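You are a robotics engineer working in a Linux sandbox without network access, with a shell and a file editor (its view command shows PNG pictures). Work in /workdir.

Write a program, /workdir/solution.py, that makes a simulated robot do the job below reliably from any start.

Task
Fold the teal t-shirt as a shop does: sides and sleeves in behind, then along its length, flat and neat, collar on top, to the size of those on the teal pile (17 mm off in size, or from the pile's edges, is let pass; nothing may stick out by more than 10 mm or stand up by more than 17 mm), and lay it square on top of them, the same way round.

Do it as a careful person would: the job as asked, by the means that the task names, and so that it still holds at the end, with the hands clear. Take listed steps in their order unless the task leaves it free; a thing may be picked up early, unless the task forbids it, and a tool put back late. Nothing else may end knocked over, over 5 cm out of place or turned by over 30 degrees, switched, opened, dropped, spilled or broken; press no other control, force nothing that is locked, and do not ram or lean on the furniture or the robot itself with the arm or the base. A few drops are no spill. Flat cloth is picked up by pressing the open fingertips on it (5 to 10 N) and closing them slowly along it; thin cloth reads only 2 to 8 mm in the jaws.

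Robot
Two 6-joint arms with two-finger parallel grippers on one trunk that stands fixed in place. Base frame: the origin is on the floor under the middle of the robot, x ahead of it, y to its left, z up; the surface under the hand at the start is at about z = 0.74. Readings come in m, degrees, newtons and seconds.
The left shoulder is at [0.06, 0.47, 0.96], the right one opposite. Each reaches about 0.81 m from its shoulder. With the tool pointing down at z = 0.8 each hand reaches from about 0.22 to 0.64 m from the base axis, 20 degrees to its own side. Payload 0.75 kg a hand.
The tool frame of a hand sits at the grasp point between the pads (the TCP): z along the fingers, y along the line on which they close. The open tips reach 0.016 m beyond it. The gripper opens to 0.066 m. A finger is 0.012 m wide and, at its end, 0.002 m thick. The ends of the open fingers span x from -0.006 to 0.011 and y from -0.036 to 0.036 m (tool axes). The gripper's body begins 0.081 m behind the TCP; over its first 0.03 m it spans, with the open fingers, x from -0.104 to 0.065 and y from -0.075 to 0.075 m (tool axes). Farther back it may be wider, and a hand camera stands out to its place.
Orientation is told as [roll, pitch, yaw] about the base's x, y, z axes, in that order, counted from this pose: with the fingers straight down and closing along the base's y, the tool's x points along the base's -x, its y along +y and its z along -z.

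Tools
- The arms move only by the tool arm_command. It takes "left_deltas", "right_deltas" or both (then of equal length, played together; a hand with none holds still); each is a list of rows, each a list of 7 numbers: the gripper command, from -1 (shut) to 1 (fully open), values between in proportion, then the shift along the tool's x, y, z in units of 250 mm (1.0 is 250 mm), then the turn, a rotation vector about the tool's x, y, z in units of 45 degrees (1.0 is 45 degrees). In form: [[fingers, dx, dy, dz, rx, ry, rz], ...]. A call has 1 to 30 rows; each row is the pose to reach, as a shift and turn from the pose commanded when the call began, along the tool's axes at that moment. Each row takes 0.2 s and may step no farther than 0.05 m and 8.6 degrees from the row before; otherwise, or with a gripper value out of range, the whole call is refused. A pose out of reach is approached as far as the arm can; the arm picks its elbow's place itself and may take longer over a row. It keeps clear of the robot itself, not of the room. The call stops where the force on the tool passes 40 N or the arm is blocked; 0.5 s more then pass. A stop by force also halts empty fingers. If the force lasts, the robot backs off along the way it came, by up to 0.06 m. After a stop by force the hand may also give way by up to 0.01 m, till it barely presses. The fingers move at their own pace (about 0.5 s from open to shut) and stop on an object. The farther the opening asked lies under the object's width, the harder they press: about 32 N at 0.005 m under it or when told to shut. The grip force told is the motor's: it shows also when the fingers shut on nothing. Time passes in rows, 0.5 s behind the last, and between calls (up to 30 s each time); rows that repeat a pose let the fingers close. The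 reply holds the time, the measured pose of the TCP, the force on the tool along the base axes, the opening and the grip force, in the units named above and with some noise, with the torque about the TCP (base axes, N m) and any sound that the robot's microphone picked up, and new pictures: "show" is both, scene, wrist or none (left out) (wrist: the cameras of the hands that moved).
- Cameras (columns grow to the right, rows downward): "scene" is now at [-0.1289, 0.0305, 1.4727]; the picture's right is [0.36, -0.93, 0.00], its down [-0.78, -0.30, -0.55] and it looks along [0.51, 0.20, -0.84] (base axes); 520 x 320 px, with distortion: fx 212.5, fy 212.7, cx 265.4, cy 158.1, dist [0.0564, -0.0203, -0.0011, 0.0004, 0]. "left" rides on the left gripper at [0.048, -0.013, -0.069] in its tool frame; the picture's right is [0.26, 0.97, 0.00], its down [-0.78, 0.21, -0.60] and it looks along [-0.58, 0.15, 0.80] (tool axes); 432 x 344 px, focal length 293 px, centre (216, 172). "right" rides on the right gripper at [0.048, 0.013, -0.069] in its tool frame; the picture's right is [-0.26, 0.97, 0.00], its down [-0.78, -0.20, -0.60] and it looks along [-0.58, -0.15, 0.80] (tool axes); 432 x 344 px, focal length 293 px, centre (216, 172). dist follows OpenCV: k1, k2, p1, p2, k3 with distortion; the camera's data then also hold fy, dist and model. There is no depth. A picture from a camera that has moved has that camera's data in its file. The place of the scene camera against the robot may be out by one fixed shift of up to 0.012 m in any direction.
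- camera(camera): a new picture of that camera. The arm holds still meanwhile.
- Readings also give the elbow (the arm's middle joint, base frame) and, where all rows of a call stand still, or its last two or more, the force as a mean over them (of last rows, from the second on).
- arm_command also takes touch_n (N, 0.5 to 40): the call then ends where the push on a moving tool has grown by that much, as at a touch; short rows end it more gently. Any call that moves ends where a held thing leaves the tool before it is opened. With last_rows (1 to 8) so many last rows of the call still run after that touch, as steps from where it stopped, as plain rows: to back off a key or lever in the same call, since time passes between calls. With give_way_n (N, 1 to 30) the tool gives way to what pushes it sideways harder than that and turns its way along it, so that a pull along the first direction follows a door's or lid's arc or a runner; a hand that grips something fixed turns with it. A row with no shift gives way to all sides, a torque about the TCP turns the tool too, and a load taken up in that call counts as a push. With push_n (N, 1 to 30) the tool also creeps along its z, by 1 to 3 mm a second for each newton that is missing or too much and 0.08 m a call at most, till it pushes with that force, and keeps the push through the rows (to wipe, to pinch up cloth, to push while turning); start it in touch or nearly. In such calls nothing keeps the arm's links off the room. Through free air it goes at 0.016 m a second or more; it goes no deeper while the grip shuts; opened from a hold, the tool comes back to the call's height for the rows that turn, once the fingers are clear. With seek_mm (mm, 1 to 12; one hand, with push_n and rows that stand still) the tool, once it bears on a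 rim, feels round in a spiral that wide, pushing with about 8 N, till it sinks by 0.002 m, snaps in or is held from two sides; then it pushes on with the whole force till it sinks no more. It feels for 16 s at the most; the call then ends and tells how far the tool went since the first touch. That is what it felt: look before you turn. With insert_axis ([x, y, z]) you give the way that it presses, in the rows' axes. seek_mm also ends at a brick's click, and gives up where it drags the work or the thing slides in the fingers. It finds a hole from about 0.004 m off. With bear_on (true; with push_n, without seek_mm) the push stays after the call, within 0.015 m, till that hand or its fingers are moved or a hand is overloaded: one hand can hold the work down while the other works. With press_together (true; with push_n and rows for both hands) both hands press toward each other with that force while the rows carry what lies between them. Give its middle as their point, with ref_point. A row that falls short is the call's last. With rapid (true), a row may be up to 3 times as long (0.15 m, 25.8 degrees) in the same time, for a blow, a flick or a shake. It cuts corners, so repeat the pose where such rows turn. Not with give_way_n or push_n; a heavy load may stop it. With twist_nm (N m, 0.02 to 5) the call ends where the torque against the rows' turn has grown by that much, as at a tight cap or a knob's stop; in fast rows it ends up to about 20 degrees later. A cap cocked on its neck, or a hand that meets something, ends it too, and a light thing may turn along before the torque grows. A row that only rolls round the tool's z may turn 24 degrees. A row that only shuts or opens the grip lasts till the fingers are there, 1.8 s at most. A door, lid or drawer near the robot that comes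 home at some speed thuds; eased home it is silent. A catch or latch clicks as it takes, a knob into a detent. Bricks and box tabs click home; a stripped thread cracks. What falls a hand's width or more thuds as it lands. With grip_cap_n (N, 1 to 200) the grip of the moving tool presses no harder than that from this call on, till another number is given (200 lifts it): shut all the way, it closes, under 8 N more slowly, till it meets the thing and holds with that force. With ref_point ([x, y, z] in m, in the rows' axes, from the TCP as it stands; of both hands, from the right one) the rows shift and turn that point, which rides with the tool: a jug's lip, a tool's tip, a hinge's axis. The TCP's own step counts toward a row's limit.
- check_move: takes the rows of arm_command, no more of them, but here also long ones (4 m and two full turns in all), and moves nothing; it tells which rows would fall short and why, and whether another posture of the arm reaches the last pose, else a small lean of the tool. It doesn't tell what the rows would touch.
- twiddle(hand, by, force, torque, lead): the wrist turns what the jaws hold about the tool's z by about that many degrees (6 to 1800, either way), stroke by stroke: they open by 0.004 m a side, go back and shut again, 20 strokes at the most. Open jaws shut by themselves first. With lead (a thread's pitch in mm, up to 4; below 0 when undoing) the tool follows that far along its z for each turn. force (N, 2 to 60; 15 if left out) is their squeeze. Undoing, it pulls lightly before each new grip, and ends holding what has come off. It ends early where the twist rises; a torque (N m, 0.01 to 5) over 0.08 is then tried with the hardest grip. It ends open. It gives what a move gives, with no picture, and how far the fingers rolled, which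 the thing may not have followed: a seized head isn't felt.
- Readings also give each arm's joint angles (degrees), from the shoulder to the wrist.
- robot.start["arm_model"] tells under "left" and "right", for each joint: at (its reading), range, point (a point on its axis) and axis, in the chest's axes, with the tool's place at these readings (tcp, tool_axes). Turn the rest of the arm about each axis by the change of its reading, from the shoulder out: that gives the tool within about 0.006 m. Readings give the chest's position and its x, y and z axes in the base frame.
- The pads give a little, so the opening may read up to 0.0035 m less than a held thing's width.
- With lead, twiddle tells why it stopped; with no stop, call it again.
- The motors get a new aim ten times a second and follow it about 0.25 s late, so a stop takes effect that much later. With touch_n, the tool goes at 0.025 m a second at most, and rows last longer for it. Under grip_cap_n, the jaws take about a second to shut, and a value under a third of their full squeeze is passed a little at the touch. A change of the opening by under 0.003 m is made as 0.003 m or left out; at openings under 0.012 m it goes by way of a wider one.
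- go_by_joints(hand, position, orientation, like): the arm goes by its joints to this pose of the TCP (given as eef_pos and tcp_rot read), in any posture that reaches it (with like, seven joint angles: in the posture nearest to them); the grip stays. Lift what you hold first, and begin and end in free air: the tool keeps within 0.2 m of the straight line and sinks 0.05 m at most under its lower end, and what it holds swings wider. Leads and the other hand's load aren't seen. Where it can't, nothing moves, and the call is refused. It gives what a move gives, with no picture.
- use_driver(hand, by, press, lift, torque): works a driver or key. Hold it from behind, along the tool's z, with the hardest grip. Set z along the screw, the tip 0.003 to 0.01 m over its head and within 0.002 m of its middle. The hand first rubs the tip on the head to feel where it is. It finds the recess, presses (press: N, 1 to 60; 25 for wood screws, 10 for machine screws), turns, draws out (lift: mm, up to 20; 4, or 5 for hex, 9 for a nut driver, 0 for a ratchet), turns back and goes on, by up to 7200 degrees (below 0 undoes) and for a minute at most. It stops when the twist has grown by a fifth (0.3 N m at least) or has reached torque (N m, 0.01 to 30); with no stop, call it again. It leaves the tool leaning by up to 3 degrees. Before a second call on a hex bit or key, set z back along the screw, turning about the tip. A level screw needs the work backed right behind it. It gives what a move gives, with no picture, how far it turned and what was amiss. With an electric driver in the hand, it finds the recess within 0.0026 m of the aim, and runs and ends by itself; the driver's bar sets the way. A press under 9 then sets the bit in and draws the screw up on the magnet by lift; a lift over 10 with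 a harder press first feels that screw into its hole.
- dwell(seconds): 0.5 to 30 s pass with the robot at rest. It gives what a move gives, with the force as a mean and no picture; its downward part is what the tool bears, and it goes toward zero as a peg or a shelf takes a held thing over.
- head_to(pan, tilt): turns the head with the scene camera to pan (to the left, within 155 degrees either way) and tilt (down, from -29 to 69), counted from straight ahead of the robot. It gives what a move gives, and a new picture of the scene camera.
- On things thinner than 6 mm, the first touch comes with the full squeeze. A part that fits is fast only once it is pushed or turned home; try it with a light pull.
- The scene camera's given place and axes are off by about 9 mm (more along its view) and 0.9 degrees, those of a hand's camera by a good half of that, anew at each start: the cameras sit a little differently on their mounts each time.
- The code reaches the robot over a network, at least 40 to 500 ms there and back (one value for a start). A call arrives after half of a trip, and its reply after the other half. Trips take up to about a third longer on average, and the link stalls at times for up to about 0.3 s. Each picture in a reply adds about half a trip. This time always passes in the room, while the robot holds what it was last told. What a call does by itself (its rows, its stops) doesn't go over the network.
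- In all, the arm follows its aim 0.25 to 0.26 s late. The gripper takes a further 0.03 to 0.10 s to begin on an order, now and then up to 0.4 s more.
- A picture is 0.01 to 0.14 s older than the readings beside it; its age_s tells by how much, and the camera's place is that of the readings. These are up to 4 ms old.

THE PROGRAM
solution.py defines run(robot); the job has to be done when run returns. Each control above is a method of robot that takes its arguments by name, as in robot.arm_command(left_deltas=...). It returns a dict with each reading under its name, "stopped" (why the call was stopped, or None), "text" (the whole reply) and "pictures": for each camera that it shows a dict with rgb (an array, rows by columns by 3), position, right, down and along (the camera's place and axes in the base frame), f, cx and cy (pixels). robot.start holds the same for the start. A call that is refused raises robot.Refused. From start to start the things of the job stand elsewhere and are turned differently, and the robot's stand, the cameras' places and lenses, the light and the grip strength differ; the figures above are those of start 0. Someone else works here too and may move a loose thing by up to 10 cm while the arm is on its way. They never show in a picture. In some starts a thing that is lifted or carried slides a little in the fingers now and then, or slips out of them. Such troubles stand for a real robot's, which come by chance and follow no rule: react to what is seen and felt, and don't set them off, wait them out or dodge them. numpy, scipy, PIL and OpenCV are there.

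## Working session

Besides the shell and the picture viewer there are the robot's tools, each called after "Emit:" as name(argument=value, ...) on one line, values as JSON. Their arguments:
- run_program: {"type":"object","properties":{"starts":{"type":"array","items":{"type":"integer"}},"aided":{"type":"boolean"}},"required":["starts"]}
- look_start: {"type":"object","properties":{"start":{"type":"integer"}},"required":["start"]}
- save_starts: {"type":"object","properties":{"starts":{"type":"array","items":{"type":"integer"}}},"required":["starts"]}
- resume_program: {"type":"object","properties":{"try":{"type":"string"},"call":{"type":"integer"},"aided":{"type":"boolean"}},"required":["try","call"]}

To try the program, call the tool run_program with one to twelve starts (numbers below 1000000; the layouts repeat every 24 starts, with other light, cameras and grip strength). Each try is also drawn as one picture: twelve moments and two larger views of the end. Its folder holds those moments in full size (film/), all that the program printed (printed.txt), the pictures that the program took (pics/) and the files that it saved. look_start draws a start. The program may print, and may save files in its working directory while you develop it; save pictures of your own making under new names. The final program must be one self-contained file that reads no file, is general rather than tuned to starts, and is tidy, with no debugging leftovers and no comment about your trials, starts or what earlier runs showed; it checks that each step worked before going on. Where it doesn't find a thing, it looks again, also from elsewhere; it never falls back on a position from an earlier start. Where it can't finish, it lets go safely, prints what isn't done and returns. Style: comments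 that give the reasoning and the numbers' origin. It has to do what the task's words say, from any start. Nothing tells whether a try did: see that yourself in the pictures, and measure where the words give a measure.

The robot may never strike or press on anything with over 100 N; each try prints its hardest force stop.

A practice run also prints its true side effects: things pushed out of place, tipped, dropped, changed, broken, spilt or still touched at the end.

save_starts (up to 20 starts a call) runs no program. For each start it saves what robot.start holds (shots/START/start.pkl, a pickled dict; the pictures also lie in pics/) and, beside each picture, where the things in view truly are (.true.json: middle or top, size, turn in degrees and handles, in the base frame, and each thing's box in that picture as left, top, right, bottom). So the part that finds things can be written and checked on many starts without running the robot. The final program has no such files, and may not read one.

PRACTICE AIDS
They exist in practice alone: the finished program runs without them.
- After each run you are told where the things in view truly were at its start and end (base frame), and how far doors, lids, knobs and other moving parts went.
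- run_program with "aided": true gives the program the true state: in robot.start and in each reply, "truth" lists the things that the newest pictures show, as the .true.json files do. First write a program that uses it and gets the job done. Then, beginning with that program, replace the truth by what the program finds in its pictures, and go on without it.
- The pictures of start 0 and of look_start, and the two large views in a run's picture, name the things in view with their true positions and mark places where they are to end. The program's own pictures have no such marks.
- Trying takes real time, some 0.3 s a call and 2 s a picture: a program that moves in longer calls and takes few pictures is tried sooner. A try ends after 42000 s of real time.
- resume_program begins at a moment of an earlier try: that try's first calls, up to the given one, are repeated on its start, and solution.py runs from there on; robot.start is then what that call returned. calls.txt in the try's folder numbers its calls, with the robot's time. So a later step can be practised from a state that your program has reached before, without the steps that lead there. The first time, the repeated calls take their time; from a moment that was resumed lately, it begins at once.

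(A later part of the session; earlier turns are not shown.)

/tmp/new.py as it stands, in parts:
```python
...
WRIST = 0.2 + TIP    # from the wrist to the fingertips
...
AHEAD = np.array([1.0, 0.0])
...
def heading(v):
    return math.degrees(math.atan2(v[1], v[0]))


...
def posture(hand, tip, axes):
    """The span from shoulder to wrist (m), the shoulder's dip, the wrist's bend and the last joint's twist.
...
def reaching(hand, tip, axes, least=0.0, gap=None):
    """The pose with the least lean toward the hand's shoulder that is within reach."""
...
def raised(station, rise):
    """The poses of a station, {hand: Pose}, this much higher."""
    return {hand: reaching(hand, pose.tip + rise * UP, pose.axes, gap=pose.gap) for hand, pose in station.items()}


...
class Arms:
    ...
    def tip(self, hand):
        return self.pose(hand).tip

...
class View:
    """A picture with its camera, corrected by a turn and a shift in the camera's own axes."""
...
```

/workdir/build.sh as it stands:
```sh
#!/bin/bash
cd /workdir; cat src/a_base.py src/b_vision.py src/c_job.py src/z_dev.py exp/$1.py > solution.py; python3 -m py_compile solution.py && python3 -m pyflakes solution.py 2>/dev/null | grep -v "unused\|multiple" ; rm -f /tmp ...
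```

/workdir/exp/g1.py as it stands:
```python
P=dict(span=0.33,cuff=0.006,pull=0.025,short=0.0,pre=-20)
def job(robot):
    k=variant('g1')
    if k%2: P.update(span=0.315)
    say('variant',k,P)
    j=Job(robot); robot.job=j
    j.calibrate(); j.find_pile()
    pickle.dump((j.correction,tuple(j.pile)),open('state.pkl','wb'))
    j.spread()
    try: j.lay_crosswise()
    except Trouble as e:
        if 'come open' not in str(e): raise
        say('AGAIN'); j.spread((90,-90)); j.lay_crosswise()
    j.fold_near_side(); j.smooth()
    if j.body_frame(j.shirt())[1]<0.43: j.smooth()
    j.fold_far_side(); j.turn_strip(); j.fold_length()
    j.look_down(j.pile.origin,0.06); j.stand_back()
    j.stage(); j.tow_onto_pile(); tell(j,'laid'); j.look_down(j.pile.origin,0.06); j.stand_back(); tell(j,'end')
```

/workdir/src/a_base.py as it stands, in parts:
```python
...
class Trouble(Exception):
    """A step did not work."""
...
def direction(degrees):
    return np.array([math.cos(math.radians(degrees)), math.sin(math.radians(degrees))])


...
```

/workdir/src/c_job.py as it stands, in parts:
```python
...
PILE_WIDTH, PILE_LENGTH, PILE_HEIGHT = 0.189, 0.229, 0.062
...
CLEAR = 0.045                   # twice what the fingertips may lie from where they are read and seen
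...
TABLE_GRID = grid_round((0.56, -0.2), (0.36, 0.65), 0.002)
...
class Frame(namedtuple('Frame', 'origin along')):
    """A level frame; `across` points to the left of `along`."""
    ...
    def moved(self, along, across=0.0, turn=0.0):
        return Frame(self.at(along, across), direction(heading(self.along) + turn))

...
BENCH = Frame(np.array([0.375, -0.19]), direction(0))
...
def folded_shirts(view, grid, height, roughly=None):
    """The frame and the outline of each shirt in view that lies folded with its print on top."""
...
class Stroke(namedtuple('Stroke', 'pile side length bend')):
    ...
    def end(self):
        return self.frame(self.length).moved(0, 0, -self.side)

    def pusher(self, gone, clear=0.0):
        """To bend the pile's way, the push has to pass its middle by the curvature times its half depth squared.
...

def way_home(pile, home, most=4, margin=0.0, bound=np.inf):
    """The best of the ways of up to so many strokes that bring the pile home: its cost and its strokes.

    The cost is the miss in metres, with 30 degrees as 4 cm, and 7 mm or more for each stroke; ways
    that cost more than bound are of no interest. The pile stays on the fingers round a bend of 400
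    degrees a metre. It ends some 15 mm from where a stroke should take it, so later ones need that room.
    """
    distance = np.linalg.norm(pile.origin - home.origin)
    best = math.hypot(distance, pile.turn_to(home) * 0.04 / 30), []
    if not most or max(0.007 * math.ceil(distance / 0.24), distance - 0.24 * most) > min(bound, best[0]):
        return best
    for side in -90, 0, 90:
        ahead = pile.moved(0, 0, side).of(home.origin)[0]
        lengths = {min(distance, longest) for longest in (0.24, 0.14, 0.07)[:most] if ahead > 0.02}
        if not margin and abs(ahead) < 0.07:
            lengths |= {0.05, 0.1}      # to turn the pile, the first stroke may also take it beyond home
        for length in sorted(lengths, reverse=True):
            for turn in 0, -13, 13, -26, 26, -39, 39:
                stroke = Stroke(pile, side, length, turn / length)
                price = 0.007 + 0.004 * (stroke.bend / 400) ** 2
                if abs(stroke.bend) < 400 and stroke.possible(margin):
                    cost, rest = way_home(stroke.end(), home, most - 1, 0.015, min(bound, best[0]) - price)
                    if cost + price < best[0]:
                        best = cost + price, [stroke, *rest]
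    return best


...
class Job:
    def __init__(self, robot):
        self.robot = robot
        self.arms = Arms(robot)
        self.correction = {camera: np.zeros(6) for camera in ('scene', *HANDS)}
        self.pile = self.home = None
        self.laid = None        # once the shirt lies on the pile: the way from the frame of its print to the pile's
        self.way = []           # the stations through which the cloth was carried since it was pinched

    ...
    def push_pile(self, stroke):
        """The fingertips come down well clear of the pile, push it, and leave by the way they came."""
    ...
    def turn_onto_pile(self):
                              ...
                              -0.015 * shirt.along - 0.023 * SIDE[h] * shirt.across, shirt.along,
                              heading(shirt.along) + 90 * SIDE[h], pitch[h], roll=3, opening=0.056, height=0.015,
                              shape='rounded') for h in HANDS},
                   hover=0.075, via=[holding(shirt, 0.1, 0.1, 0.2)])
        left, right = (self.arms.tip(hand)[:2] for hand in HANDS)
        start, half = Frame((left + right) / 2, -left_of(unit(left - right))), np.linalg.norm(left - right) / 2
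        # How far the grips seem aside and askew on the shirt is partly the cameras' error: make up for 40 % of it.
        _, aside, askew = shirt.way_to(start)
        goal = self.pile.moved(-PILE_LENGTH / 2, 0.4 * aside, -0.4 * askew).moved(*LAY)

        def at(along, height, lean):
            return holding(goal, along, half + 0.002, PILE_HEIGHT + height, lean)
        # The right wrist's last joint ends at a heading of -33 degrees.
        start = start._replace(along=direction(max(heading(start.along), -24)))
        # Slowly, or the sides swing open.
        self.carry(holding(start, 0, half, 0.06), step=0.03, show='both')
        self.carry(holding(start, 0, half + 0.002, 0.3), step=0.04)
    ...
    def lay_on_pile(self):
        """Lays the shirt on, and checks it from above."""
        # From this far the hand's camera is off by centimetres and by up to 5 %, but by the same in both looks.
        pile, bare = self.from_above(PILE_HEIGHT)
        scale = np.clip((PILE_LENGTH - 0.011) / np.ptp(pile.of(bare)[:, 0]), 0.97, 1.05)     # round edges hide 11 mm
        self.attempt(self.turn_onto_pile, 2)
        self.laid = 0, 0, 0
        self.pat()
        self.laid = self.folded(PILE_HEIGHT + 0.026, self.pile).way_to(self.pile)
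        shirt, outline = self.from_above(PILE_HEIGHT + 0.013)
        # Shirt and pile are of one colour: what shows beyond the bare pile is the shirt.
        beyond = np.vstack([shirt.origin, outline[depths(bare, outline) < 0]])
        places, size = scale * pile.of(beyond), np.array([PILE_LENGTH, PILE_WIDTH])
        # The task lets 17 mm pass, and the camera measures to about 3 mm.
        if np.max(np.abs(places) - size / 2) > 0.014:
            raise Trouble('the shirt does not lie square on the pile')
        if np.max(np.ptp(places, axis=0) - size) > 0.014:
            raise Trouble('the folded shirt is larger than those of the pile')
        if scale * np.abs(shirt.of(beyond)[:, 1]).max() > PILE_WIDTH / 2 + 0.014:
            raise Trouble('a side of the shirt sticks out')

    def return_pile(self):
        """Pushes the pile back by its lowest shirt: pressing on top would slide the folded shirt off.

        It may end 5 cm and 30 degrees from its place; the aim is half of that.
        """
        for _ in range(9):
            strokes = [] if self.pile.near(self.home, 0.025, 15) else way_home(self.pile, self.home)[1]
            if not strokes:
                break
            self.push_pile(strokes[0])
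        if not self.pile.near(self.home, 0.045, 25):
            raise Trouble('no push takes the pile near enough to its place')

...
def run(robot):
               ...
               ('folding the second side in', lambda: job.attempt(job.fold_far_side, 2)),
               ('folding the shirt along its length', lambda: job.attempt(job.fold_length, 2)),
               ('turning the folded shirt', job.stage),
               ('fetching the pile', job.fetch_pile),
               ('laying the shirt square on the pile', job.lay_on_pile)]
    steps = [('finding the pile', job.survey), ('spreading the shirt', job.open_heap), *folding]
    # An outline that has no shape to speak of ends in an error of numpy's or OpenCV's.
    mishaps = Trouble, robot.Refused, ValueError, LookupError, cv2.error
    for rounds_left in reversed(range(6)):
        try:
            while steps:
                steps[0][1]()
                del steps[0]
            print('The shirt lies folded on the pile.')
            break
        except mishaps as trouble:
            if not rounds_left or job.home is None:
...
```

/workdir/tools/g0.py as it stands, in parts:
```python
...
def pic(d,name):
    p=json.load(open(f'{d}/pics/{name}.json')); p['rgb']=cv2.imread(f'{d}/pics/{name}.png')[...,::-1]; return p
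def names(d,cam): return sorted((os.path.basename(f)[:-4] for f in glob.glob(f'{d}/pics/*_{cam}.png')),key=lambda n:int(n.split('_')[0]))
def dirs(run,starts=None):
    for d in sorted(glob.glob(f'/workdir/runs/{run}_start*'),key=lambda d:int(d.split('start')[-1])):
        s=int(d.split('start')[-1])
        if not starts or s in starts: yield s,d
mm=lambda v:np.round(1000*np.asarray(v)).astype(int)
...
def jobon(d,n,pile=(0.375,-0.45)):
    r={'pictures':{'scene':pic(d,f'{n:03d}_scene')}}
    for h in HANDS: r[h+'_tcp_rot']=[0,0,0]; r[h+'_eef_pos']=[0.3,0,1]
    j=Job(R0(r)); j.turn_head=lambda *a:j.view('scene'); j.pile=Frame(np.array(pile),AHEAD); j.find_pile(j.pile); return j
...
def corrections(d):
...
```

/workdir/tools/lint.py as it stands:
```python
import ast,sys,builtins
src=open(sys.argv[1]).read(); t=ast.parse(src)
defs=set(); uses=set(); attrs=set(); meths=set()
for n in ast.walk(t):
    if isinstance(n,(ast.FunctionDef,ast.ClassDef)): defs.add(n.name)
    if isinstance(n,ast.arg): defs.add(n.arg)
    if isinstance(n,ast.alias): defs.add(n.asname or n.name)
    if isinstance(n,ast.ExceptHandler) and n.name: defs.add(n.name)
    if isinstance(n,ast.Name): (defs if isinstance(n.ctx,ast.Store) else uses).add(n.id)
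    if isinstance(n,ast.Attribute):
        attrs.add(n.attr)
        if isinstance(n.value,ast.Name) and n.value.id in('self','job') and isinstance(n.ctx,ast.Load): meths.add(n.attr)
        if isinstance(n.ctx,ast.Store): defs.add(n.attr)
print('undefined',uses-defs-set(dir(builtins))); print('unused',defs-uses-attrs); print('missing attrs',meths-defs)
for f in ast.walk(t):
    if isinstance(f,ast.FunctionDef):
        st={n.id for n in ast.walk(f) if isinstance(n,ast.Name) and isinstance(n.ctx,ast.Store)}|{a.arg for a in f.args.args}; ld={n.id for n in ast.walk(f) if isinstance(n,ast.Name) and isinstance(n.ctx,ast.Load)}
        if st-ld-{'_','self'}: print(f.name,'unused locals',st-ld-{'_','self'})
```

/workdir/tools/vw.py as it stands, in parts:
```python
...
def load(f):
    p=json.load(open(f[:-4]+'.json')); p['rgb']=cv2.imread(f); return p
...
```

```bash
cd /workdir && cat tools/g1.py tools/g3.py && python3 tools/g1.py 102
```

```text
exec(open('tools/g0.py').read())
ims=[];labs=[]
for s,d in dirs(sys.argv[1]):
    downs=[n for n in names(d,'right') if (lambda p:p['along'][2]<-0.99 and p['position'][2]>1.18)(json.load(open(f'{d}/pics/{n}.json')))]
    for a,b in zip(downs[::2],downs[1::2]):
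        out=[]
        for n,h in ((a,PILE_HEIGHT),(b,PILE_HEIGHT+0.013)):
            V=View(pic(d,n)); F=[x for x in folded_shirts(V,grid_round(BENCH.origin,0.2,0.001),h,AHEAD) if x[0].near(BENCH,0.12,25)]
            out.append(F[0] if F else None)
        if None in out: print(s,a,b,'none'); continue
        (g,bare),(f,o)=out; sc=np.clip(0.218/np.ptp(g.of(bare)[:,0]),0.97,1.05)
        o2=np.vstack([f.origin,o[depths(bare,o)<0]]); q=sc*g.of(o2); w=sc*f.of(o2); al=sc*g.of(o)
        print(s,b,'scale',round(sc,3),'ends',mm([-q[:,0].min()-0.1145,q[:,0].max()-0.1145]),'L,R',mm([q[:,1].max()-0.0945,-q[:,1].min()-0.0945]),'size',mm(np.ptp(q,axis=0)),'all',mm(np.ptp(al,axis=0)),'own L,R',mm([w[:,1].max(),-w[:,1].min()]),'print',np.round(np.array(g.way_to(f))*(1000,1000,1)))
        k=0.001; u,v=np.meshgrid(np.arange(0.15,-0.15,-k),np.arange(0.13,-0.13,-k),indexing='ij'); G=g.origin+(u[...,None]*g.along+v[...,None]*g.across)/sc
        im=np.ascontiguousarray(np.clip(V.colours(G,h)*1.2,0,255).astype(np.uint8)[...,::-1])
        for m,c in ((0,(0,255,255)),(0.017,(0,0,255))):
            cv2.rectangle(im,(round((0.13-0.0945-m)/k),round((0.15-0.1145-m)/k)),(round((0.13+0.0945+m)/k),round((0.15+0.1145+m)/k)),c,1)
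        ims.append(im); labs.append(f'{s}.{b[:-6]}'+(' last' if b==downs[-1] else ''))
mont(ims,6,'/tmp/a.png',1.0,labs)
exec(open('tools/g0.py').read())
# scene pictures taken with both hands aside
run,s=sys.argv[1],int(sys.argv[2]); lo,hi=int(sys.argv[3]),int(sys.argv[4])
d=next(dirs(run,[s]))[1]; ims=[];labs=[]; last=None
G=grid_round((0.47,0.0),(0.29,0.40),0.0045)
for n in names(d,'scene'):
    k=int(n.split('_')[0])
    if not lo<=k<=hi or os.path.exists(f'{d}/pics/{k:03d}_left.png') or os.path.exists(f'{d}/pics/{k:03d}_right.png'): continue
    c=View(pic(d,n)).colours(G,0.005); m=tealness(c)>0.07
    if last is not None and (m^last).sum()<120: continue
    last=m; ims.append(np.ascontiguousarray(np.clip(c*1.15,0,255).astype(np.uint8)[::-1,::-1,::-1])); labs.append(str(k))
print(len(ims)); mont(ims,10,'/tmp/a.png',1.0,labs)
397 111_right scale 0.993 ends [-2 10] L,R [0 4] size [236 193] all [236 193] own L,R [101  92] print [18. -3. -5.]
398 153_right scale 1.025 ends [ 15 -12] L,R [-3  2] size [232 188] all [232 188] own L,R [101  89] print [ -1. -12.   5.]
398 538_right scale 1.022 ends [16 -6] L,R [-19   6] size [239 177] all [239 184] own L,R [91 86] print [  2. -14.   0.]
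398 724_right scale 1.021 ends [16 -6] L,R [-33   4] size [238 160] all [238 182] own L,R [90 79] print [  3. -22.   3.]
398 876_right scale 1.025 ends [18 -3] L,R [-28   7] size [244 168] all [244 186] own L,R [89 98] print [15. -5.  8.]
398 1030_right scale 1.03 ends [12  6] L,R [2 6] size [247 197] all [247 197] own L,R [96 96] print [19. -2.  8.]
399 119_right scale 0.995 ends [-3 -1] L,R [  6 -47] size [225 148] all [225 191] own L,R [91 57] print [ 9. 10. -0.]
400 113_right scale 1.004 ends [-1 -7] L,R [  9 -14] size [221 184] all [221 192] own L,R [101  75] print [-3. -1.  3.]
401 114_right scale 1.011 ends [  8 -12] L,R [3 1] size [225 194] all [225 194] own L,R [101  93] print [ 1. -4.  1.]
402 110_right scale 1.026 ends [ 5 -4] L,R [-1  3] size [230 192] all [230 192] own L,R [92 97] print [ 3.  2. -3.]
```

View /tmp/a.png

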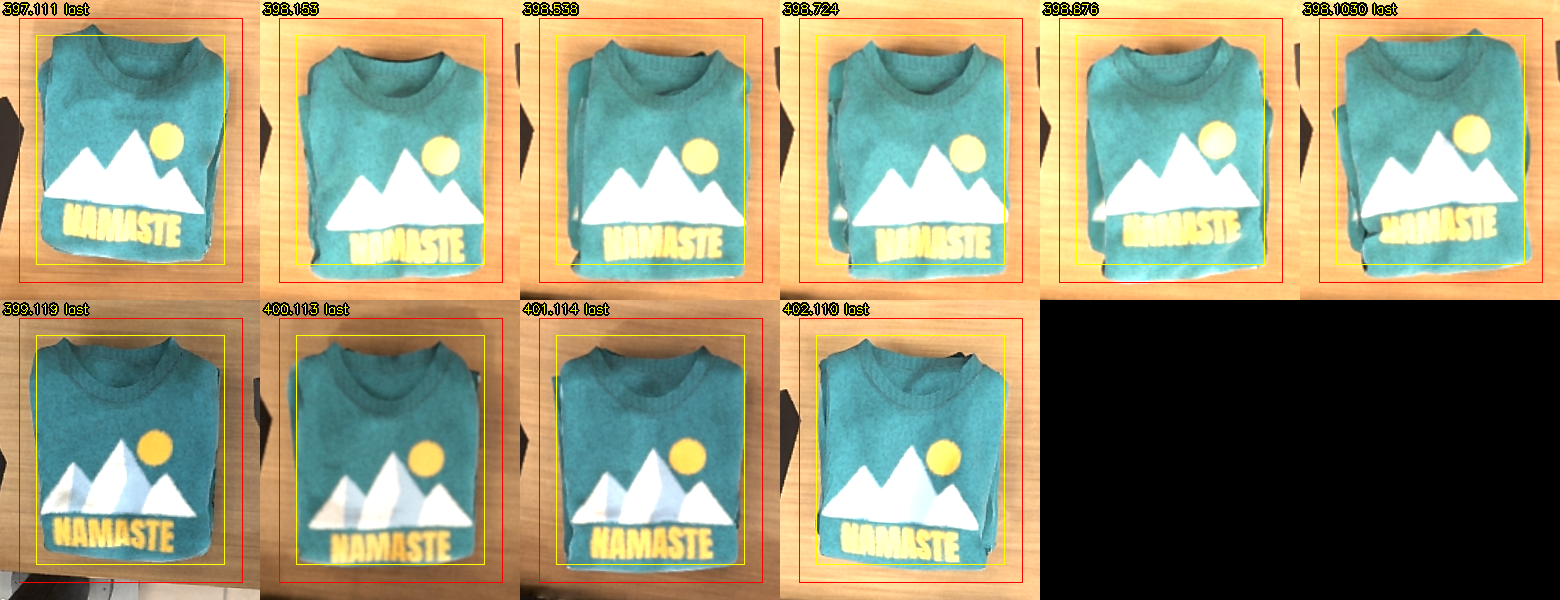

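```bash
cd /workdir && python3 tools/g1.py 101
```

```text
389 116_right scale 1.02 ends [13 -3] L,R [-7  8] size [239 191] all [239 191] own L,R [84 98] print [-0. -1. -4.]
390 110_right scale 1.031 ends [ 9 -2] L,R [-2  7] size [236 194] all [236 194] own L,R [117  78] print [  4. -19.  -5.]
390 721_right scale 1.031 ends [11 -3] L,R [-2 10] size [236 198] all [236 198] own L,R [100  97] print [ 6. -7. -0.]
391 119_right scale 1.023 ends [-6 10] L,R [7 4] size [233 200] all [233 200] own L,R [111  91] print [13. -4. -5.]
391 272_right scale 1.023 ends [5 2] L,R [6 9] size [236 204] all [236 204] own L,R [112  92] print [  9. -12.   1.]
391 794_right scale 1.021 ends [-2  3] L,R [ 9 -9] size [230 189] all [230 192] own L,R [94 97] print [1. 5. 4.]
392 117_right scale 0.978 ends [0 3] L,R [  6 -12] size [232 184] all [232 186] own L,R [91 93] print [7. 8. 2.]
393 117_right scale 1.014 ends [-1  1] L,R [-6  5] size [229 188] all [229 188] own L,R [90 98] print [ 7. -2.  0.]
394 108_right scale 1.023 ends [-3  0] L,R [ 7 -8] size [226 188] all [226 192] own L,R [95 93] print [5. 5. 1.]
395 109_right scale 1.008 ends [-31  11] L,R [ 1 -5] size [209 184] all [234 185] own L,R [88 97] print [17.  8. -0.]
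396 106_right scale 1.044 ends [3 0] L,R [-2  0] size [232 188] all [232 188] own L,R [89 98] print [8. 3. 1.]
404 110_right scale 1.01 ends [-2 -1] L,R [-5 12] size [226 196] all [226 196] own L,R [105  80] print [ 11. -21.  -7.]
405 114_right scale 1.019 ends [ 4 -1] L,R [-15  11] size [232 185] all [232 190] own L,R [89 97] print [ 6. -6. -2.]
406 212_right scale 1.026 ends [-132   16] L,R [-28   4] size [113 165] all [240 184] own L,R [71 95] print [17. -2. -2.]
406 395_right scale 1.023 ends [4 5] L,R [ 2 12] size [238 203] all [238 203] own L,R [119  83] print [ 15. -20.  -2.]
406 546_right scale 1.019 ends [ 1 -5] L,R [-23  21] size [225 187] all [225 199] own L,R [102  89] print [  3. -19.  -8.]
407 116_right scale 1.029 ends [7 2] L,R [-2 -2] size [238 184] all [238 185] own L,R [87 93] print [11.  2.  6.]
```

```bash
cd /workdir && for s in 397 398 399 400 401 402; do echo $s $(ls runs/102_start$s) ; stat -c '%y' runs/102_start$s/pics/000_scene.png runs/102_start$s/film.png; grep -ci -E 'thud|slip|left the tool|leaves' runs/102_start$s/calls.txt; done; tail -45 runs/102_start399/calls.txt | cut -c1-160
```

```text
397 calls.txt film film.png pics printed.txt solution.py
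1970-01-01 00:00:00.000000000 +0000
1970-01-01 00:00:00.000000000 +0000
0
398 calls.txt film film.png pics printed.txt solution.py
1970-01-01 00:00:00.000000000 +0000
1970-01-01 00:00:00.000000000 +0000
0
399 calls.txt film film.png pics printed.txt solution.py
1970-01-01 00:00:00.000000000 +0000
1970-01-01 00:00:00.000000000 +0000
0
400 calls.txt film film.png pics printed.txt solution.py
1970-01-01 00:00:00.000000000 +0000
1970-01-01 00:00:00.000000000 +0000
0
401 calls.txt film film.png pics printed.txt solution.py
1970-01-01 00:00:00.000000000 +0000
1970-01-01 00:00:00.000000000 +0000
0
402 calls.txt film film.png pics printed.txt solution.py
1970-01-01 00:00:00.000000000 +0000
1970-01-01 00:00:00.000000000 +0000
0
118 323.8 s arm_command
119 325.4 s arm_command
120 330.4 s arm_command
121 331.1 s arm_command
122 339.2 s arm_command
123 341.8 s arm_command
124 350.7 s arm_command
125 353.6 s arm_command
126 361.9 s arm_command
127 364.4 s arm_command
128 373.5 s arm_command
129 376.2 s arm_command
130 384.7 s arm_command
131 387.3 s arm_command
132 396.1 s arm_command
133 398.6 s arm_command
134 407.4 s arm_command
135 410.1 s arm_command
136 413.4 s arm_command
137 421.8 s arm_command
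138 424.3 s arm_command
139 432.8 s arm_command
140 435.3 s arm_command
141 443.6 s arm_command
142 446.1 s arm_command
143 454.9 s arm_command
144 457.5 s arm_command
145 465.9 s arm_command
146 468.6 s arm_command
147 477.2 s arm_command
148 479.8 s arm_command
149 488.3 s arm_command
150 490.8 s arm_command
151 499.0 s arm_command
152 499.9 s arm_command
153 501.3 s arm_command
154 502.6 s arm_command
155 503.9 s arm_command
156 505.3 s arm_command
157 506.7 s arm_command
158 510.4 s arm_command
159 514.8 s arm_command
160 520.0 s arm_command
161 525.0 s arm_command
162 526.0 s arm_command
```

View /workdir/runs/102_start399/film.png

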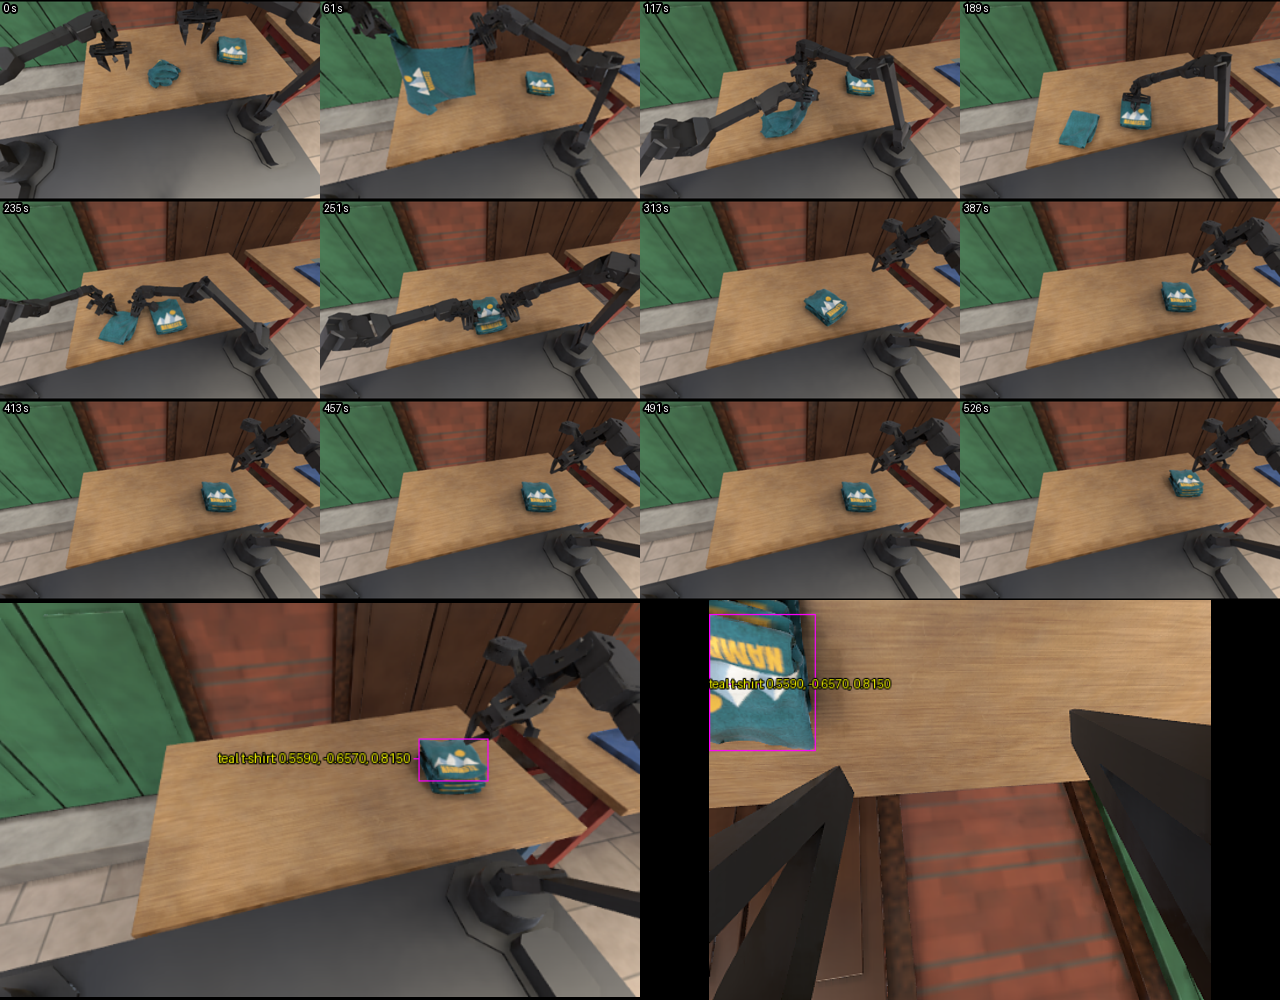

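```bash
cd /workdir && cat > tools/h3.py <<'E'
exec(open('tools/g0.py').read())
d=next(dirs('102',[399]))[1]; C=corrections(d)
def fr(n,h): 
    V=View(pic(d,n),C['scene']); return [f for f,_ in folded_shirts(V,TABLE_GRID,h,AHEAD)][0]
home=fr('008_scene',0.059); print('home',home.origin,heading(home.along))
print([n for c in ('scene','right') for n in names(d,c) if int(n[:3])>=118])
for n in names(d,'scene'):
    if int(n[:3])<118: continue
    try: f=fr(n,0.088)
    except IndexError: print(n,'none'); continue
    c,w=way_home(f,home); print(n,f.origin.round(3),round(heading(f.along),1),[(s.side,round(s.length,2),round(s.bend*s.length)) for s in w])
    if w:
        s=w[0]; p=s.pusher(0,CLEAR); q=reaching('right',p.tip,p.axes); r=raised({'right':q},0.14)['right']
        for t in (r,q): print('      tip',t.tip.round(3),'wrist',(t.tip-WRIST*t.axes[:,2]).round(3),'post',np.round(posture('right',t.tip,t.axes),2))
E
python3 tools/h3.py; sed -n 108,122p runs/102_start399/calls.txt
```

```text
home [ 0.5691 -0.6251] -23.2636454480573
['121_scene', '123_scene', '125_scene', '128_scene', '130_scene', '132_scene', '134_scene', '136_scene', '138_scene', '140_scene', '142_scene', '144_scene', '145_scene', '147_scene', '149_scene', '151_scene', '153_scene', '155_scene', '157_scene', '159_scene', '167_scene', '169_scene', '171_scene', '119_right', '123_right', '128_right', '169_right']
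121_scene [ 0.393 -0.175] 1.0 [(-90, 0.24, 0), (-90, 0.24, -26), (90, 0.14, -13), (0, np.float64(0.18), 13)]
      tip [ 0.39  -0.036  0.891] wrist [0.359 0.02  1.097] post [  0.59  52.27  98.5  148.44]
      tip [ 0.39  -0.036  0.751] wrist [0.363 0.026 0.956] post [  0.58  62.77  83.76 152.27]
123_scene [ 0.419 -0.31 ] 31.4 [(-90, 0.24, -26), (-90, 0.07, -13), (0, np.float64(0.08), -13)]
      tip [ 0.361 -0.182  0.891] wrist [ 0.311 -0.101  1.085] post [  0.46  23.42  77.62 122.17]
      tip [ 0.361 -0.182  0.751] wrist [ 0.311 -0.101  0.945] post [  0.45  38.6   59.54 131.53]
125_scene [ 0.422 -0.298] 26.7 [(-90, 0.07, 0), (-90, 0.24, -39), (0, np.float64(0.09), -13)]
      tip [ 0.359 -0.173  0.891] wrist [ 0.316 -0.089  1.085] post [  0.48  25.67  80.8  125.87]
      tip [ 0.359 -0.173  0.751] wrist [ 0.316 -0.089  0.945] post [  0.46  40.35  62.88 134.26]
128_scene [ 0.453 -0.539] -17.4 [(0, 0.14, 0), (-90, np.float64(0.05), 0)]
      tip [ 0.301 -0.491  0.891] wrist [ 0.238 -0.471  1.096] post [  0.22 -25.75  40.85  22.23]
      tip [ 0.301 -0.491  0.751] wrist [ 0.238 -0.471  0.956] post [  0.18   8.69   6.06 137.59]
130_scene [ 0.454 -0.538] -17.0 [(0, 0.14, 0), (-90, np.float64(0.05), 0)]
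      tip [ 0.301 -0.491  0.891] wrist [ 0.238 -0.472  1.096] post [  0.22 -25.75  40.79  21.63]
      tip [ 0.301 -0.491  0.751] wrist [ 0.238 -0.472  0.956] post [  0.18   8.69   5.97 138.15]
132_scene [ 0.454 -0.538] -17.0 [(0, 0.14, 0), (-90, np.float64(0.05), 0)]
      tip [ 0.301 -0.491  0.891] wrist [ 0.238 -0.472  1.096] post [  0.22 -25.74  40.8   21.66]
      tip [ 0.301 -0.491  0.751] wrist [ 0.238 -0.472  0.956] post [  0.18   8.69   5.97 138.1 ]
134_scene [ 0.454 -0.538] -17.0 [(0, 0.14, 0), (-90, np.float64(0.05), 0)]
      tip [ 0.302 -0.491  0.891] wrist [ 0.238 -0.472  1.096] post [  0.22 -25.74  40.79  21.55]
      tip [ 0.302 -0.491  0.751] wrist [ 0.238 -0.472  0.956] post [  0.18   8.69   5.95 138.22]
136_scene [ 0.454 -0.538] -17.0 [(0, 0.14, 0), (-90, np.float64(0.05), 0)]
      tip [ 0.301 -0.491  0.891] wrist [ 0.238 -0.472  1.096] post [  0.22 -25.76  40.79  21.59]
      tip [ 0.301 -0.491  0.751] wrist [ 0.238 -0.472  0.956] post [  0.18   8.69   5.96 138.23]
138_scene [ 0.454 -0.538] -17.0 [(0, 0.14, 0), (-90, np.float64(0.05), 0)]
      tip [ 0.301 -0.491  0.891] wrist [ 0.238 -0.472  1.096] post [  0.22 -25.76  40.8   21.62]
      tip [ 0.301 -0.491  0.751] wrist [ 0.238 -0.472  0.956] post [  0.18   8.69   5.97 138.2 ]
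140_scene [ 0.454 -0.538] -17.1 [(0, 0.14, 0), (-90, np.float64(0.05), 0)]
      tip [ 0.301 -0.491  0.891] wrist [ 0.238 -0.471  1.096] post [  0.22 -25.75  40.8   21.71]
      tip [ 0.301 -0.491  0.751] wrist [ 0.238 -0.471  0.956] post [  0.18   8.69   5.98 138.1 ]
142_scene [ 0.454 -0.538] -17.1 [(0, 0.14, 0), (-90, np.float64(0.05), 0)]
      tip [ 0.301 -0.491  0.891] wrist [ 0.238 -0.471  1.096] post [  0.22 -25.75  40.8   21.71]
      tip [ 0.301 -0.491  0.751] wrist [ 0.238 -0.471  0.956] post [  0.18   8.69   5.98 138.1 ]
144_scene [ 0.454 -0.538] -17.0 [(0, 0.14, 0), (-90, np.float64(0.05), 0)]
      tip [ 0.301 -0.491  0.891] wrist [ 0.238 -0.472  1.096] post [  0.22 -25.76  40.79  21.6 ]
      tip [ 0.301 -0.491  0.751] wrist [ 0.238 -0.472  0.956] post [  0.18   8.69   5.96 138.22]
145_scene [ 0.454 -0.538] -17.0 [(0, 0.14, 0), (-90, np.float64(0.05), 0)]
      tip [ 0.301 -0.491  0.891] wrist [ 0.238 -0.472  1.096] post [  0.22 -25.77  40.79  21.52]
      tip [ 0.301 -0.491  0.751] wrist [ 0.238 -0.472  0.956] post [  0.18   8.68   5.96 138.35]
147_scene [ 0.454 -0.538] -17.0 [(0, 0.14, 0), (-90, np.float64(0.05), 0)]
      tip [ 0.301 -0.491  0.891] wrist [ 0.238 -0.472  1.096] post [  0.22 -25.76  40.8   21.64]
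      tip [ 0.301 -0.491  0.751] wrist [ 0.238 -0.472  0.956] post [  0.18   8.68   5.97 138.19]
149_scene [ 0.454 -0.538] -17.1 [(0, 0.14, 0), (-90, np.float64(0.05), 0)]
      tip [ 0.301 -0.491  0.891] wrist [ 0.238 -0.472  1.096] post [  0.22 -25.75  40.8   21.68]
      tip [ 0.301 -0.491  0.751] wrist [ 0.238 -0.472  0.956] post [  0.18   8.69   5.98 138.13]
151_scene [ 0.454 -0.538] -17.1 [(0, 0.14, 0), (-90, np.float64(0.05), 0)]
      tip [ 0.301 -0.491  0.891] wrist [ 0.238 -0.471  1.096] post [  0.22 -25.75  40.8   21.71]
      tip [ 0.301 -0.491  0.751] wrist [ 0.238 -0.471  0.956] post [  0.18   8.69   5.98 138.1 ]
153_scene [ 0.454 -0.538] -17.0 [(0, 0.14, 0), (-90, np.float64(0.05), 0)]
      tip [ 0.301 -0.491  0.891] wrist [ 0.238 -0.472  1.096] post [  0.22 -25.75  40.8   21.62]
      tip [ 0.301 -0.491  0.751] wrist [ 0.238 -0.472  0.956] post [  0.18   8.69   5.97 138.18]
155_scene [ 0.454 -0.538] -17.1 [(0, 0.14, 0), (-90, np.float64(0.05), 0)]
      tip [ 0.302 -0.491  0.891] wrist [ 0.238 -0.471  1.096] post [  0.22 -25.73  40.81  21.86]
      tip [ 0.302 -0.491  0.751] wrist [ 0.238 -0.471  0.956] post [  0.18   8.7    6.   137.86]
157_scene [ 0.454 -0.538] -17.1 [(0, 0.14, 0), (-90, np.float64(0.05), 0)]
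      tip [ 0.301 -0.491  0.891] wrist [ 0.238 -0.471  1.096] post [  0.22 -25.75  40.8   21.74]
      tip [ 0.301 -0.491  0.751] wrist [ 0.238 -0.471  0.956] post [  0.18   8.69   5.98 138.06]
159_scene [ 0.454 -0.538] -17.1 [(0, 0.14, 0), (-90, np.float64(0.05), 0)]
      tip [ 0.301 -0.491  0.891] wrist [ 0.238 -0.471  1.096] post [  0.22 -25.75  40.8   21.71]
      tip [ 0.301 -0.491  0.751] wrist [ 0.238 -0.471  0.956] post [  0.18   8.69   5.98 138.1 ]
167_scene [ 0.582 -0.568] -12.6 [(-90, np.float64(0.06), -13)]
      tip [ 0.646 -0.439  0.891] wrist [ 0.619 -0.349  1.086] post [  0.59  51.66  85.69 119.41]
      tip [ 0.646 -0.439  0.751] wrist [ 0.619 -0.349  0.946] post [  0.57  61.18  69.38 127.76]
169_scene [ 0.566 -0.655] -12.4 [(90, 0.05, -13), (-90, np.float64(0.02), 0)]
      tip [ 0.496 -0.783  0.891] wrist [ 0.47  -0.871  1.086] post [   0.59   52.37   99.96 -120.76]
      tip [ 0.496 -0.783  0.751] wrist [ 0.47  -0.871  0.946] post [   0.57   61.63   82.93 -127.75]
171_scene [ 0.566 -0.656] -13.2 [(90, np.float64(0.03), 0)]
      tip [ 0.534 -0.792  0.891] wrist [ 0.478 -0.861  1.088] post [   0.59   51.86   89.95 -122.82]
      tip [ 0.534 -0.792  0.751] wrist [ 0.478 -0.861  0.948] post [   0.57   61.1    73.17 -130.6 ]
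108 285.8 s arm_command
109 286.8 s arm_command
110 287.6 s arm_command
111 292.4 s arm_command
112 293.4 s arm_command
113 301.4 s arm_command
114 307.2 s arm_command
115 312.1 s arm_command
116 313.0 s arm_command
117 317.2 s arm_command
118 323.8 s arm_command
119 325.4 s arm_command
120 330.4 s arm_command
121 331.1 s arm_command
122 339.2 s arm_command
```

```bash
cd /workdir && python3 - <<'E'
p='src/c_job.py'; s=open(p).read()
def rep(a,b):
    global s
    assert s.count(a)==1,(s.count(a),a)
    s=s.replace(a,b)
rep("def way_home(pile, home, most=4,","def way_home(pile, home, barred=None, most=4,")
rep('''so later ones need that room.
    """''','''so later ones need that room.
    The first stroke does not go toward the side that is barred.
    """''')
rep("    for side in -90, 0, 90:\n","    for side in sorted({-90, 0, 90} - {barred}):\n")
rep("way_home(stroke.end(), home, most - 1,","way_home(stroke.end(), home, None, most - 1,")
rep('''        for _ in range(9):
            strokes = [] if self.pile.near(self.home, 0.025, 15) else way_home(self.pile, self.home)[1]
            if not strokes:
                break
            self.push_pile(strokes[0])
''','''        barred = None
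        for _ in range(9):
            strokes = [] if self.pile.near(self.home, 0.025, 15) else way_home(self.pile, self.home, barred)[1]
            if not strokes:
                break
            self.push_pile(strokes[0])
            # Where the pile has not moved, the hand did not get to it, so the next push comes from another side.
            barred = strokes[0].side if self.pile.near(strokes[0].pile, 0.005, 2) else None
''')
rep('''        self.way = []           # the stations''','''        self.lead = 0.0         # how much farther along the pile to aim, after the shirt has overhung one of its ends
        self.way = []           # the stations''')
rep("goal = self.pile.moved(-PILE_LENGTH / 2, 0.4","goal = self.pile.moved(self.lead - PILE_LENGTH / 2, 0.4")
rep('''        # The task lets 17 mm pass, and the camera measures to about 3 mm.
        if np.max(np.abs(places) - size / 2) > 0.014:
            raise Trouble('the shirt does not lie square on the pile')
        if np.max(np.ptp(places, axis=0) - size) > 0.014:
            raise Trouble('the folded shirt is larger than those of the pile')
''','''        # Arms and cameras will err alike next time: two thirds of an overhang are put down to them, up to 12 mm.
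        near, far = (np.clip(np.max(end * places[:, 0]) - PILE_LENGTH / 2, 0, 0.018) for end in (-1, 1))
        self.lead += 2 / 3 * (near - far)
        # The task lets 17 mm pass; the outline's grid takes one of them.
        if np.max(np.abs(places) - size / 2) > 0.016:
            raise Trouble('the shirt does not lie square on the pile')
        if np.max(np.ptp(places, axis=0) - size) > 0.016:
            raise Trouble('the folded shirt is larger than those of the pile')
        # Nothing may stick out by more than 10 mm, and the print tells the shirt's middle to about 4 mm.
''')
open(p,'w').write(s)
E
cat src/a_base.py src/b_vision.py src/c_job.py > solution_103.py; python3 tools/lint.py solution_103.py; awk 'length>120' solution_103.py
cat > tools/h4.py <<'E'
exec(open('tools/g0.py').read())
home=Frame(np.array([0.569,-0.625]),direction(-23)); f=Frame(np.array([0.454,-0.538]),direction(-17))
c,w=way_home(f,home,0); print(round(c,3),[(s.side,round(s.length,2),round(s.bend*s.length),s.end().origin.round(3)) for s in w])
# lay_on_pile on recorded pictures
for s,k in ((398,0),(398,3),(398,4),(397,0)):
    d=next(dirs('102',[s]))[1]
    downs=[n for n in names(d,'right') if (lambda p:p['along'][2]<-0.99 and p['position'][2]>1.18)(json.load(open(f'{d}/pics/{n}.json')))][2*k:2*k+2]
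    j=jobon(d,8); j.pile=BENCH.moved(0.01)
    j.look_down=lambda *a:View(pic(d,downs.pop(0))); j.stand_back=lambda **k:0; j.attempt=lambda *a:0; j.pat=lambda:0; j.folded=lambda h,n:n
    try: j.lay_on_pile(); r='ok'
    except Trouble as t: r=str(t)
    print(s,k,r,'lead',round(1000*j.lead,1))
E
python3 tools/h4.py
sed 's/for rounds_left in reversed(range(6)):/for rounds_left in reversed(range(1)):/' solution_103.py > solution.py; diff solution.py solution_103.py; rm -rf src_old103; cp -r src src_old103
```

```text
undefined set()
unused {'__init__', '_', 'run'}
missing attrs set()
0.03 [(90, 0.05, 0, array([ 0.469, -0.49 ])), (0, 0.14, 0, array([ 0.603, -0.531])), (-90, np.float64(0.1), 0, array([ 0.573, -0.626]))]
398 0 ok lead 9.8
398 3 the shirt does not lie square on the pile lead 12.0
398 4 the folded shirt is larger than those of the pile lead 4.5
397 0 ok lead -6.4
1439c1439
<     for rounds_left in reversed(range(1)):
---
>     for rounds_left in reversed(range(6)):
```

Emit:
run_program(starts=[403,408,409,410,411,412])

```text
start 403: the program ran to its end; ended at 297 s after 106 calls; force stops 0; side effects: none; picture: runs/103_start403/film.png
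truly, at the start (base frame, m): teal t-shirt middle [0.407, 0.089, 0.768], its own corners (two of the hem, then the upper outer ends) [[0.342, 0.094, 0.742], [0.388, 0.014, 0.742], [0.423, -0.006, 0.741], [0.348, 0.161, 0.741]], the middle of its top edge [0.509, 0.089, 0.742], 20% lying open; folded teal t-shirt middle [0.428, -0.39, 0.792], turned -73.0 degrees; folded teal t-shirt middle [0.435, -0.395, 0.771], turned -72.0 degrees; folded teal t-shirt middle [0.438, -0.386, 0.75], turned -74.0 degrees
truly, at the end (base frame, m): teal t-shirt middle [0.447, -0.398, 0.814], its own corners (two of the hem, then the upper outer ends) [[0.508, -0.329, 0.807], [0.551, -0.427, 0.805], [0.469, -0.34, 0.817], [0.489, -0.437, 0.812]], the middle of its top edge [0.56, -0.368, 0.794], 28% lying open; folded teal t-shirt middle [0.445, -0.4, 0.792], turned -71.0 degrees; folded teal t-shirt middle [0.452, -0.408, 0.771], turned -70.0 degrees; folded teal t-shirt middle [0.455, -0.4, 0.75], turned -71.0 degrees
The shirt lies folded on the pile.
The pile is in its place.

start 408: the program ran to its end; ended at 304 s after 106 calls; force stops 0; side effects: none; picture: runs/103_start408/film.png
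truly, at the start (base frame, m): teal t-shirt middle [0.423, 0.073, 0.768], its own corners (two of the hem, then the upper outer ends) [[0.37, 0.112, 0.742], [0.367, 0.02, 0.742], [0.386, -0.016, 0.741], [0.41, 0.166, 0.741]], the middle of its top edge [0.51, 0.02, 0.742], 21% lying open; folded teal t-shirt middle [0.45, -0.392, 0.792], turned -94.0 degrees; folded teal t-shirt middle [0.453, -0.401, 0.771], turned -93.0 degrees; folded teal t-shirt middle [0.458, -0.397, 0.75], turned -95.0 degrees
truly, at the end (base frame, m): teal t-shirt middle [0.445, -0.388, 0.815], its own corners (two of the hem, then the upper outer ends) [[0.546, -0.364, 0.808], [0.524, -0.432, 0.811], [0.474, -0.353, 0.822], [0.459, -0.446, 0.818]], the middle of its top edge [0.557, -0.402, 0.804], 26% lying open; folded teal t-shirt middle [0.451, -0.391, 0.792], turned -99.0 degrees; folded teal t-shirt middle [0.454, -0.405, 0.771], turned -98.0 degrees; folded teal t-shirt middle [0.458, -0.404, 0.75], turned -98.0 degrees
The shirt lies folded on the pile.
The pile is in its place.

start 409: the program ran to its end; ended at 351 s after 112 calls; force stops 0; side effects: none; picture: runs/103_start409/film.png
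truly, at the start (base frame, m): teal t-shirt middle [0.398, 0.022, 0.768], its own corners (two of the hem, then the upper outer ends) [[0.335, 0.039, 0.742], [0.365, -0.048, 0.742], [0.395, -0.075, 0.741], [0.353, 0.104, 0.741]], the middle of its top edge [0.498, 0.003, 0.742], 21% lying open
truly, at the end (base frame, m): teal t-shirt middle [0.468, -0.489, 0.814], its own corners (two of the hem, then the upper outer ends) [[0.568, -0.423, 0.806], [0.54, -0.533, 0.812], [0.504, -0.449, 0.825], [0.473, -0.545, 0.818]], the middle of its top edge [0.591, -0.482, 0.804], 29% lying open; folded teal t-shirt middle [0.49, -0.489, 0.792], turned -89.0 degrees; folded teal t-shirt middle [0.498, -0.497, 0.771], turned -88.0 degrees; folded teal t-shirt middle [0.501, -0.493, 0.75], turned -90.0 degrees
Stopped, since the shirt does not lie square on the pile. Not done: laying the shirt square on the pile.
The pile is in its place.

start 410: the program ran to its end; ended at 396 s after 125 calls; force stops 0; side effects: none; picture: runs/103_start410/film.png
truly, at the start (base frame, m): teal t-shirt middle [0.386, -0.03, 0.768], its own corners (two of the hem, then the upper outer ends) [[0.321, -0.022, 0.742], [0.363, -0.104, 0.742], [0.397, -0.125, 0.741], [0.329, 0.045, 0.741]], the middle of its top edge [0.487, -0.034, 0.742], 20% lying open; folded teal t-shirt middle [0.357, -0.592, 0.792], turned -117.0 degrees; folded teal t-shirt middle [0.356, -0.596, 0.771], turned -116.0 degrees; folded teal t-shirt middle [0.363, -0.593, 0.75], turned -119.0 degrees
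truly, at the end (base frame, m): teal t-shirt middle [0.358, -0.577, 0.813], its own corners (two of the hem, then the upper outer ends) [[0.449, -0.59, 0.81], [0.395, -0.704, 0.807], [0.44, -0.567, 0.822], [0.362, -0.632, 0.807]], the middle of its top edge [0.47, -0.609, 0.804], 30% lying open; folded teal t-shirt middle [0.362, -0.586, 0.792], turned -118.0 degrees; folded teal t-shirt middle [0.362, -0.592, 0.771], turned -117.0 degrees; folded teal t-shirt middle [0.369, -0.589, 0.75], turned -118.0 degrees
Stopped, since the folded shirt is larger than those of the pile. Not done: laying the shirt square on the pile.
The pile is in its place.

start 411: the program ran to its end; ended at 350 s after 126 calls; force stops 0; side effects: none; picture: runs/103_start411/film.png
truly, at the start (base frame, m): teal t-shirt middle [0.446, -0.095, 0.768], its own corners (two of the hem, then the upper outer ends) [[0.388, -0.065, 0.742], [0.399, -0.156, 0.742], [0.423, -0.189, 0.741], [0.419, -0.006, 0.741]], the middle of its top edge [0.54, -0.135, 0.742], 21% lying open
truly, at the end (base frame, m): teal t-shirt middle [0.436, -0.526, 0.815], its own corners (two of the hem, then the upper outer ends) [[0.529, -0.472, 0.807], [0.553, -0.569, 0.807], [0.447, -0.475, 0.818], [0.458, -0.572, 0.819]], the middle of its top edge [0.536, -0.478, 0.807], 26% lying open; folded teal t-shirt middle [0.44, -0.524, 0.792], turned -71.0 degrees; folded teal t-shirt middle [0.447, -0.531, 0.771], turned -69.0 degrees; folded teal t-shirt middle [0.45, -0.524, 0.75], turned -70.0 degrees
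Stopped, since a side of the shirt sticks out. Not done: laying the shirt square on the pile.
The pile is in its place.

start 412: the program ran to its end; ended at 361 s after 120 calls; force stops 0; side effects: none; picture: runs/103_start412/film.png
truly, at the start (base frame, m): teal t-shirt middle [0.535, -0.14, 0.768], its own corners (two of the hem, then the upper outer ends) [[0.474, -0.116, 0.742], [0.494, -0.206, 0.742], [0.521, -0.236, 0.741], [0.499, -0.054, 0.741]], the middle of its top edge [0.632, -0.17, 0.742], 20% lying open; folded teal t-shirt middle [0.541, -0.53, 0.792], turned -78.0 degrees; folded teal t-shirt middle [0.547, -0.531, 0.771], turned -77.0 degrees; folded teal t-shirt middle [0.551, -0.524, 0.75], turned -79.0 degrees
truly, at the end (base frame, m): teal t-shirt middle [0.539, -0.535, 0.816], its own corners (two of the hem, then the upper outer ends) [[0.62, -0.51, 0.807], [0.601, -0.534, 0.808], [0.597, -0.482, 0.826], [0.56, -0.596, 0.82]], the middle of its top edge [0.66, -0.52, 0.804], 26% lying open; folded teal t-shirt middle [0.55, -0.532, 0.792], turned -91.0 degrees; folded teal t-shirt middle [0.557, -0.534, 0.771], turned -88.0 degrees
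The shirt lies folded on the pile.
The pile is in its place.
```

```bash
cd /workdir && cp solution.py solution_103_one_round.py && cp solution_103.py solution.py && python3 tools/g1.py 103
```

```text
403 107_right scale 0.995 ends [-5  7] L,R [-2  6] size [231 194] all [231 194] own L,R [97 95] print [30. -5. -1.]
408 102_right scale 1.015 ends [ 3 -2] L,R [-3 -6] size [230 180] all [230 183] own L,R [92 89] print [12.  0.  0.]
409 110_right scale 1.02 ends [18 -7] L,R [6 1] size [240 196] all [240 196] own L,R [100  95] print [3. 0. 1.]
410 122_right scale 1.02 ends [8 4] L,R [14 14] size [241 217] all [241 217] own L,R [ 92 126] print [11. 12.  8.]
411 124_right scale 0.984 ends [-1  0] L,R [-8 10] size [228 191] all [228 191] own L,R [ 76 115] print [ 9. 10.  0.]
412 117_right scale 1.016 ends [8 4] L,R [-14 -12] size [240 163] all [240 176] own L,R [87 94] print [16.  4.  8.]
```

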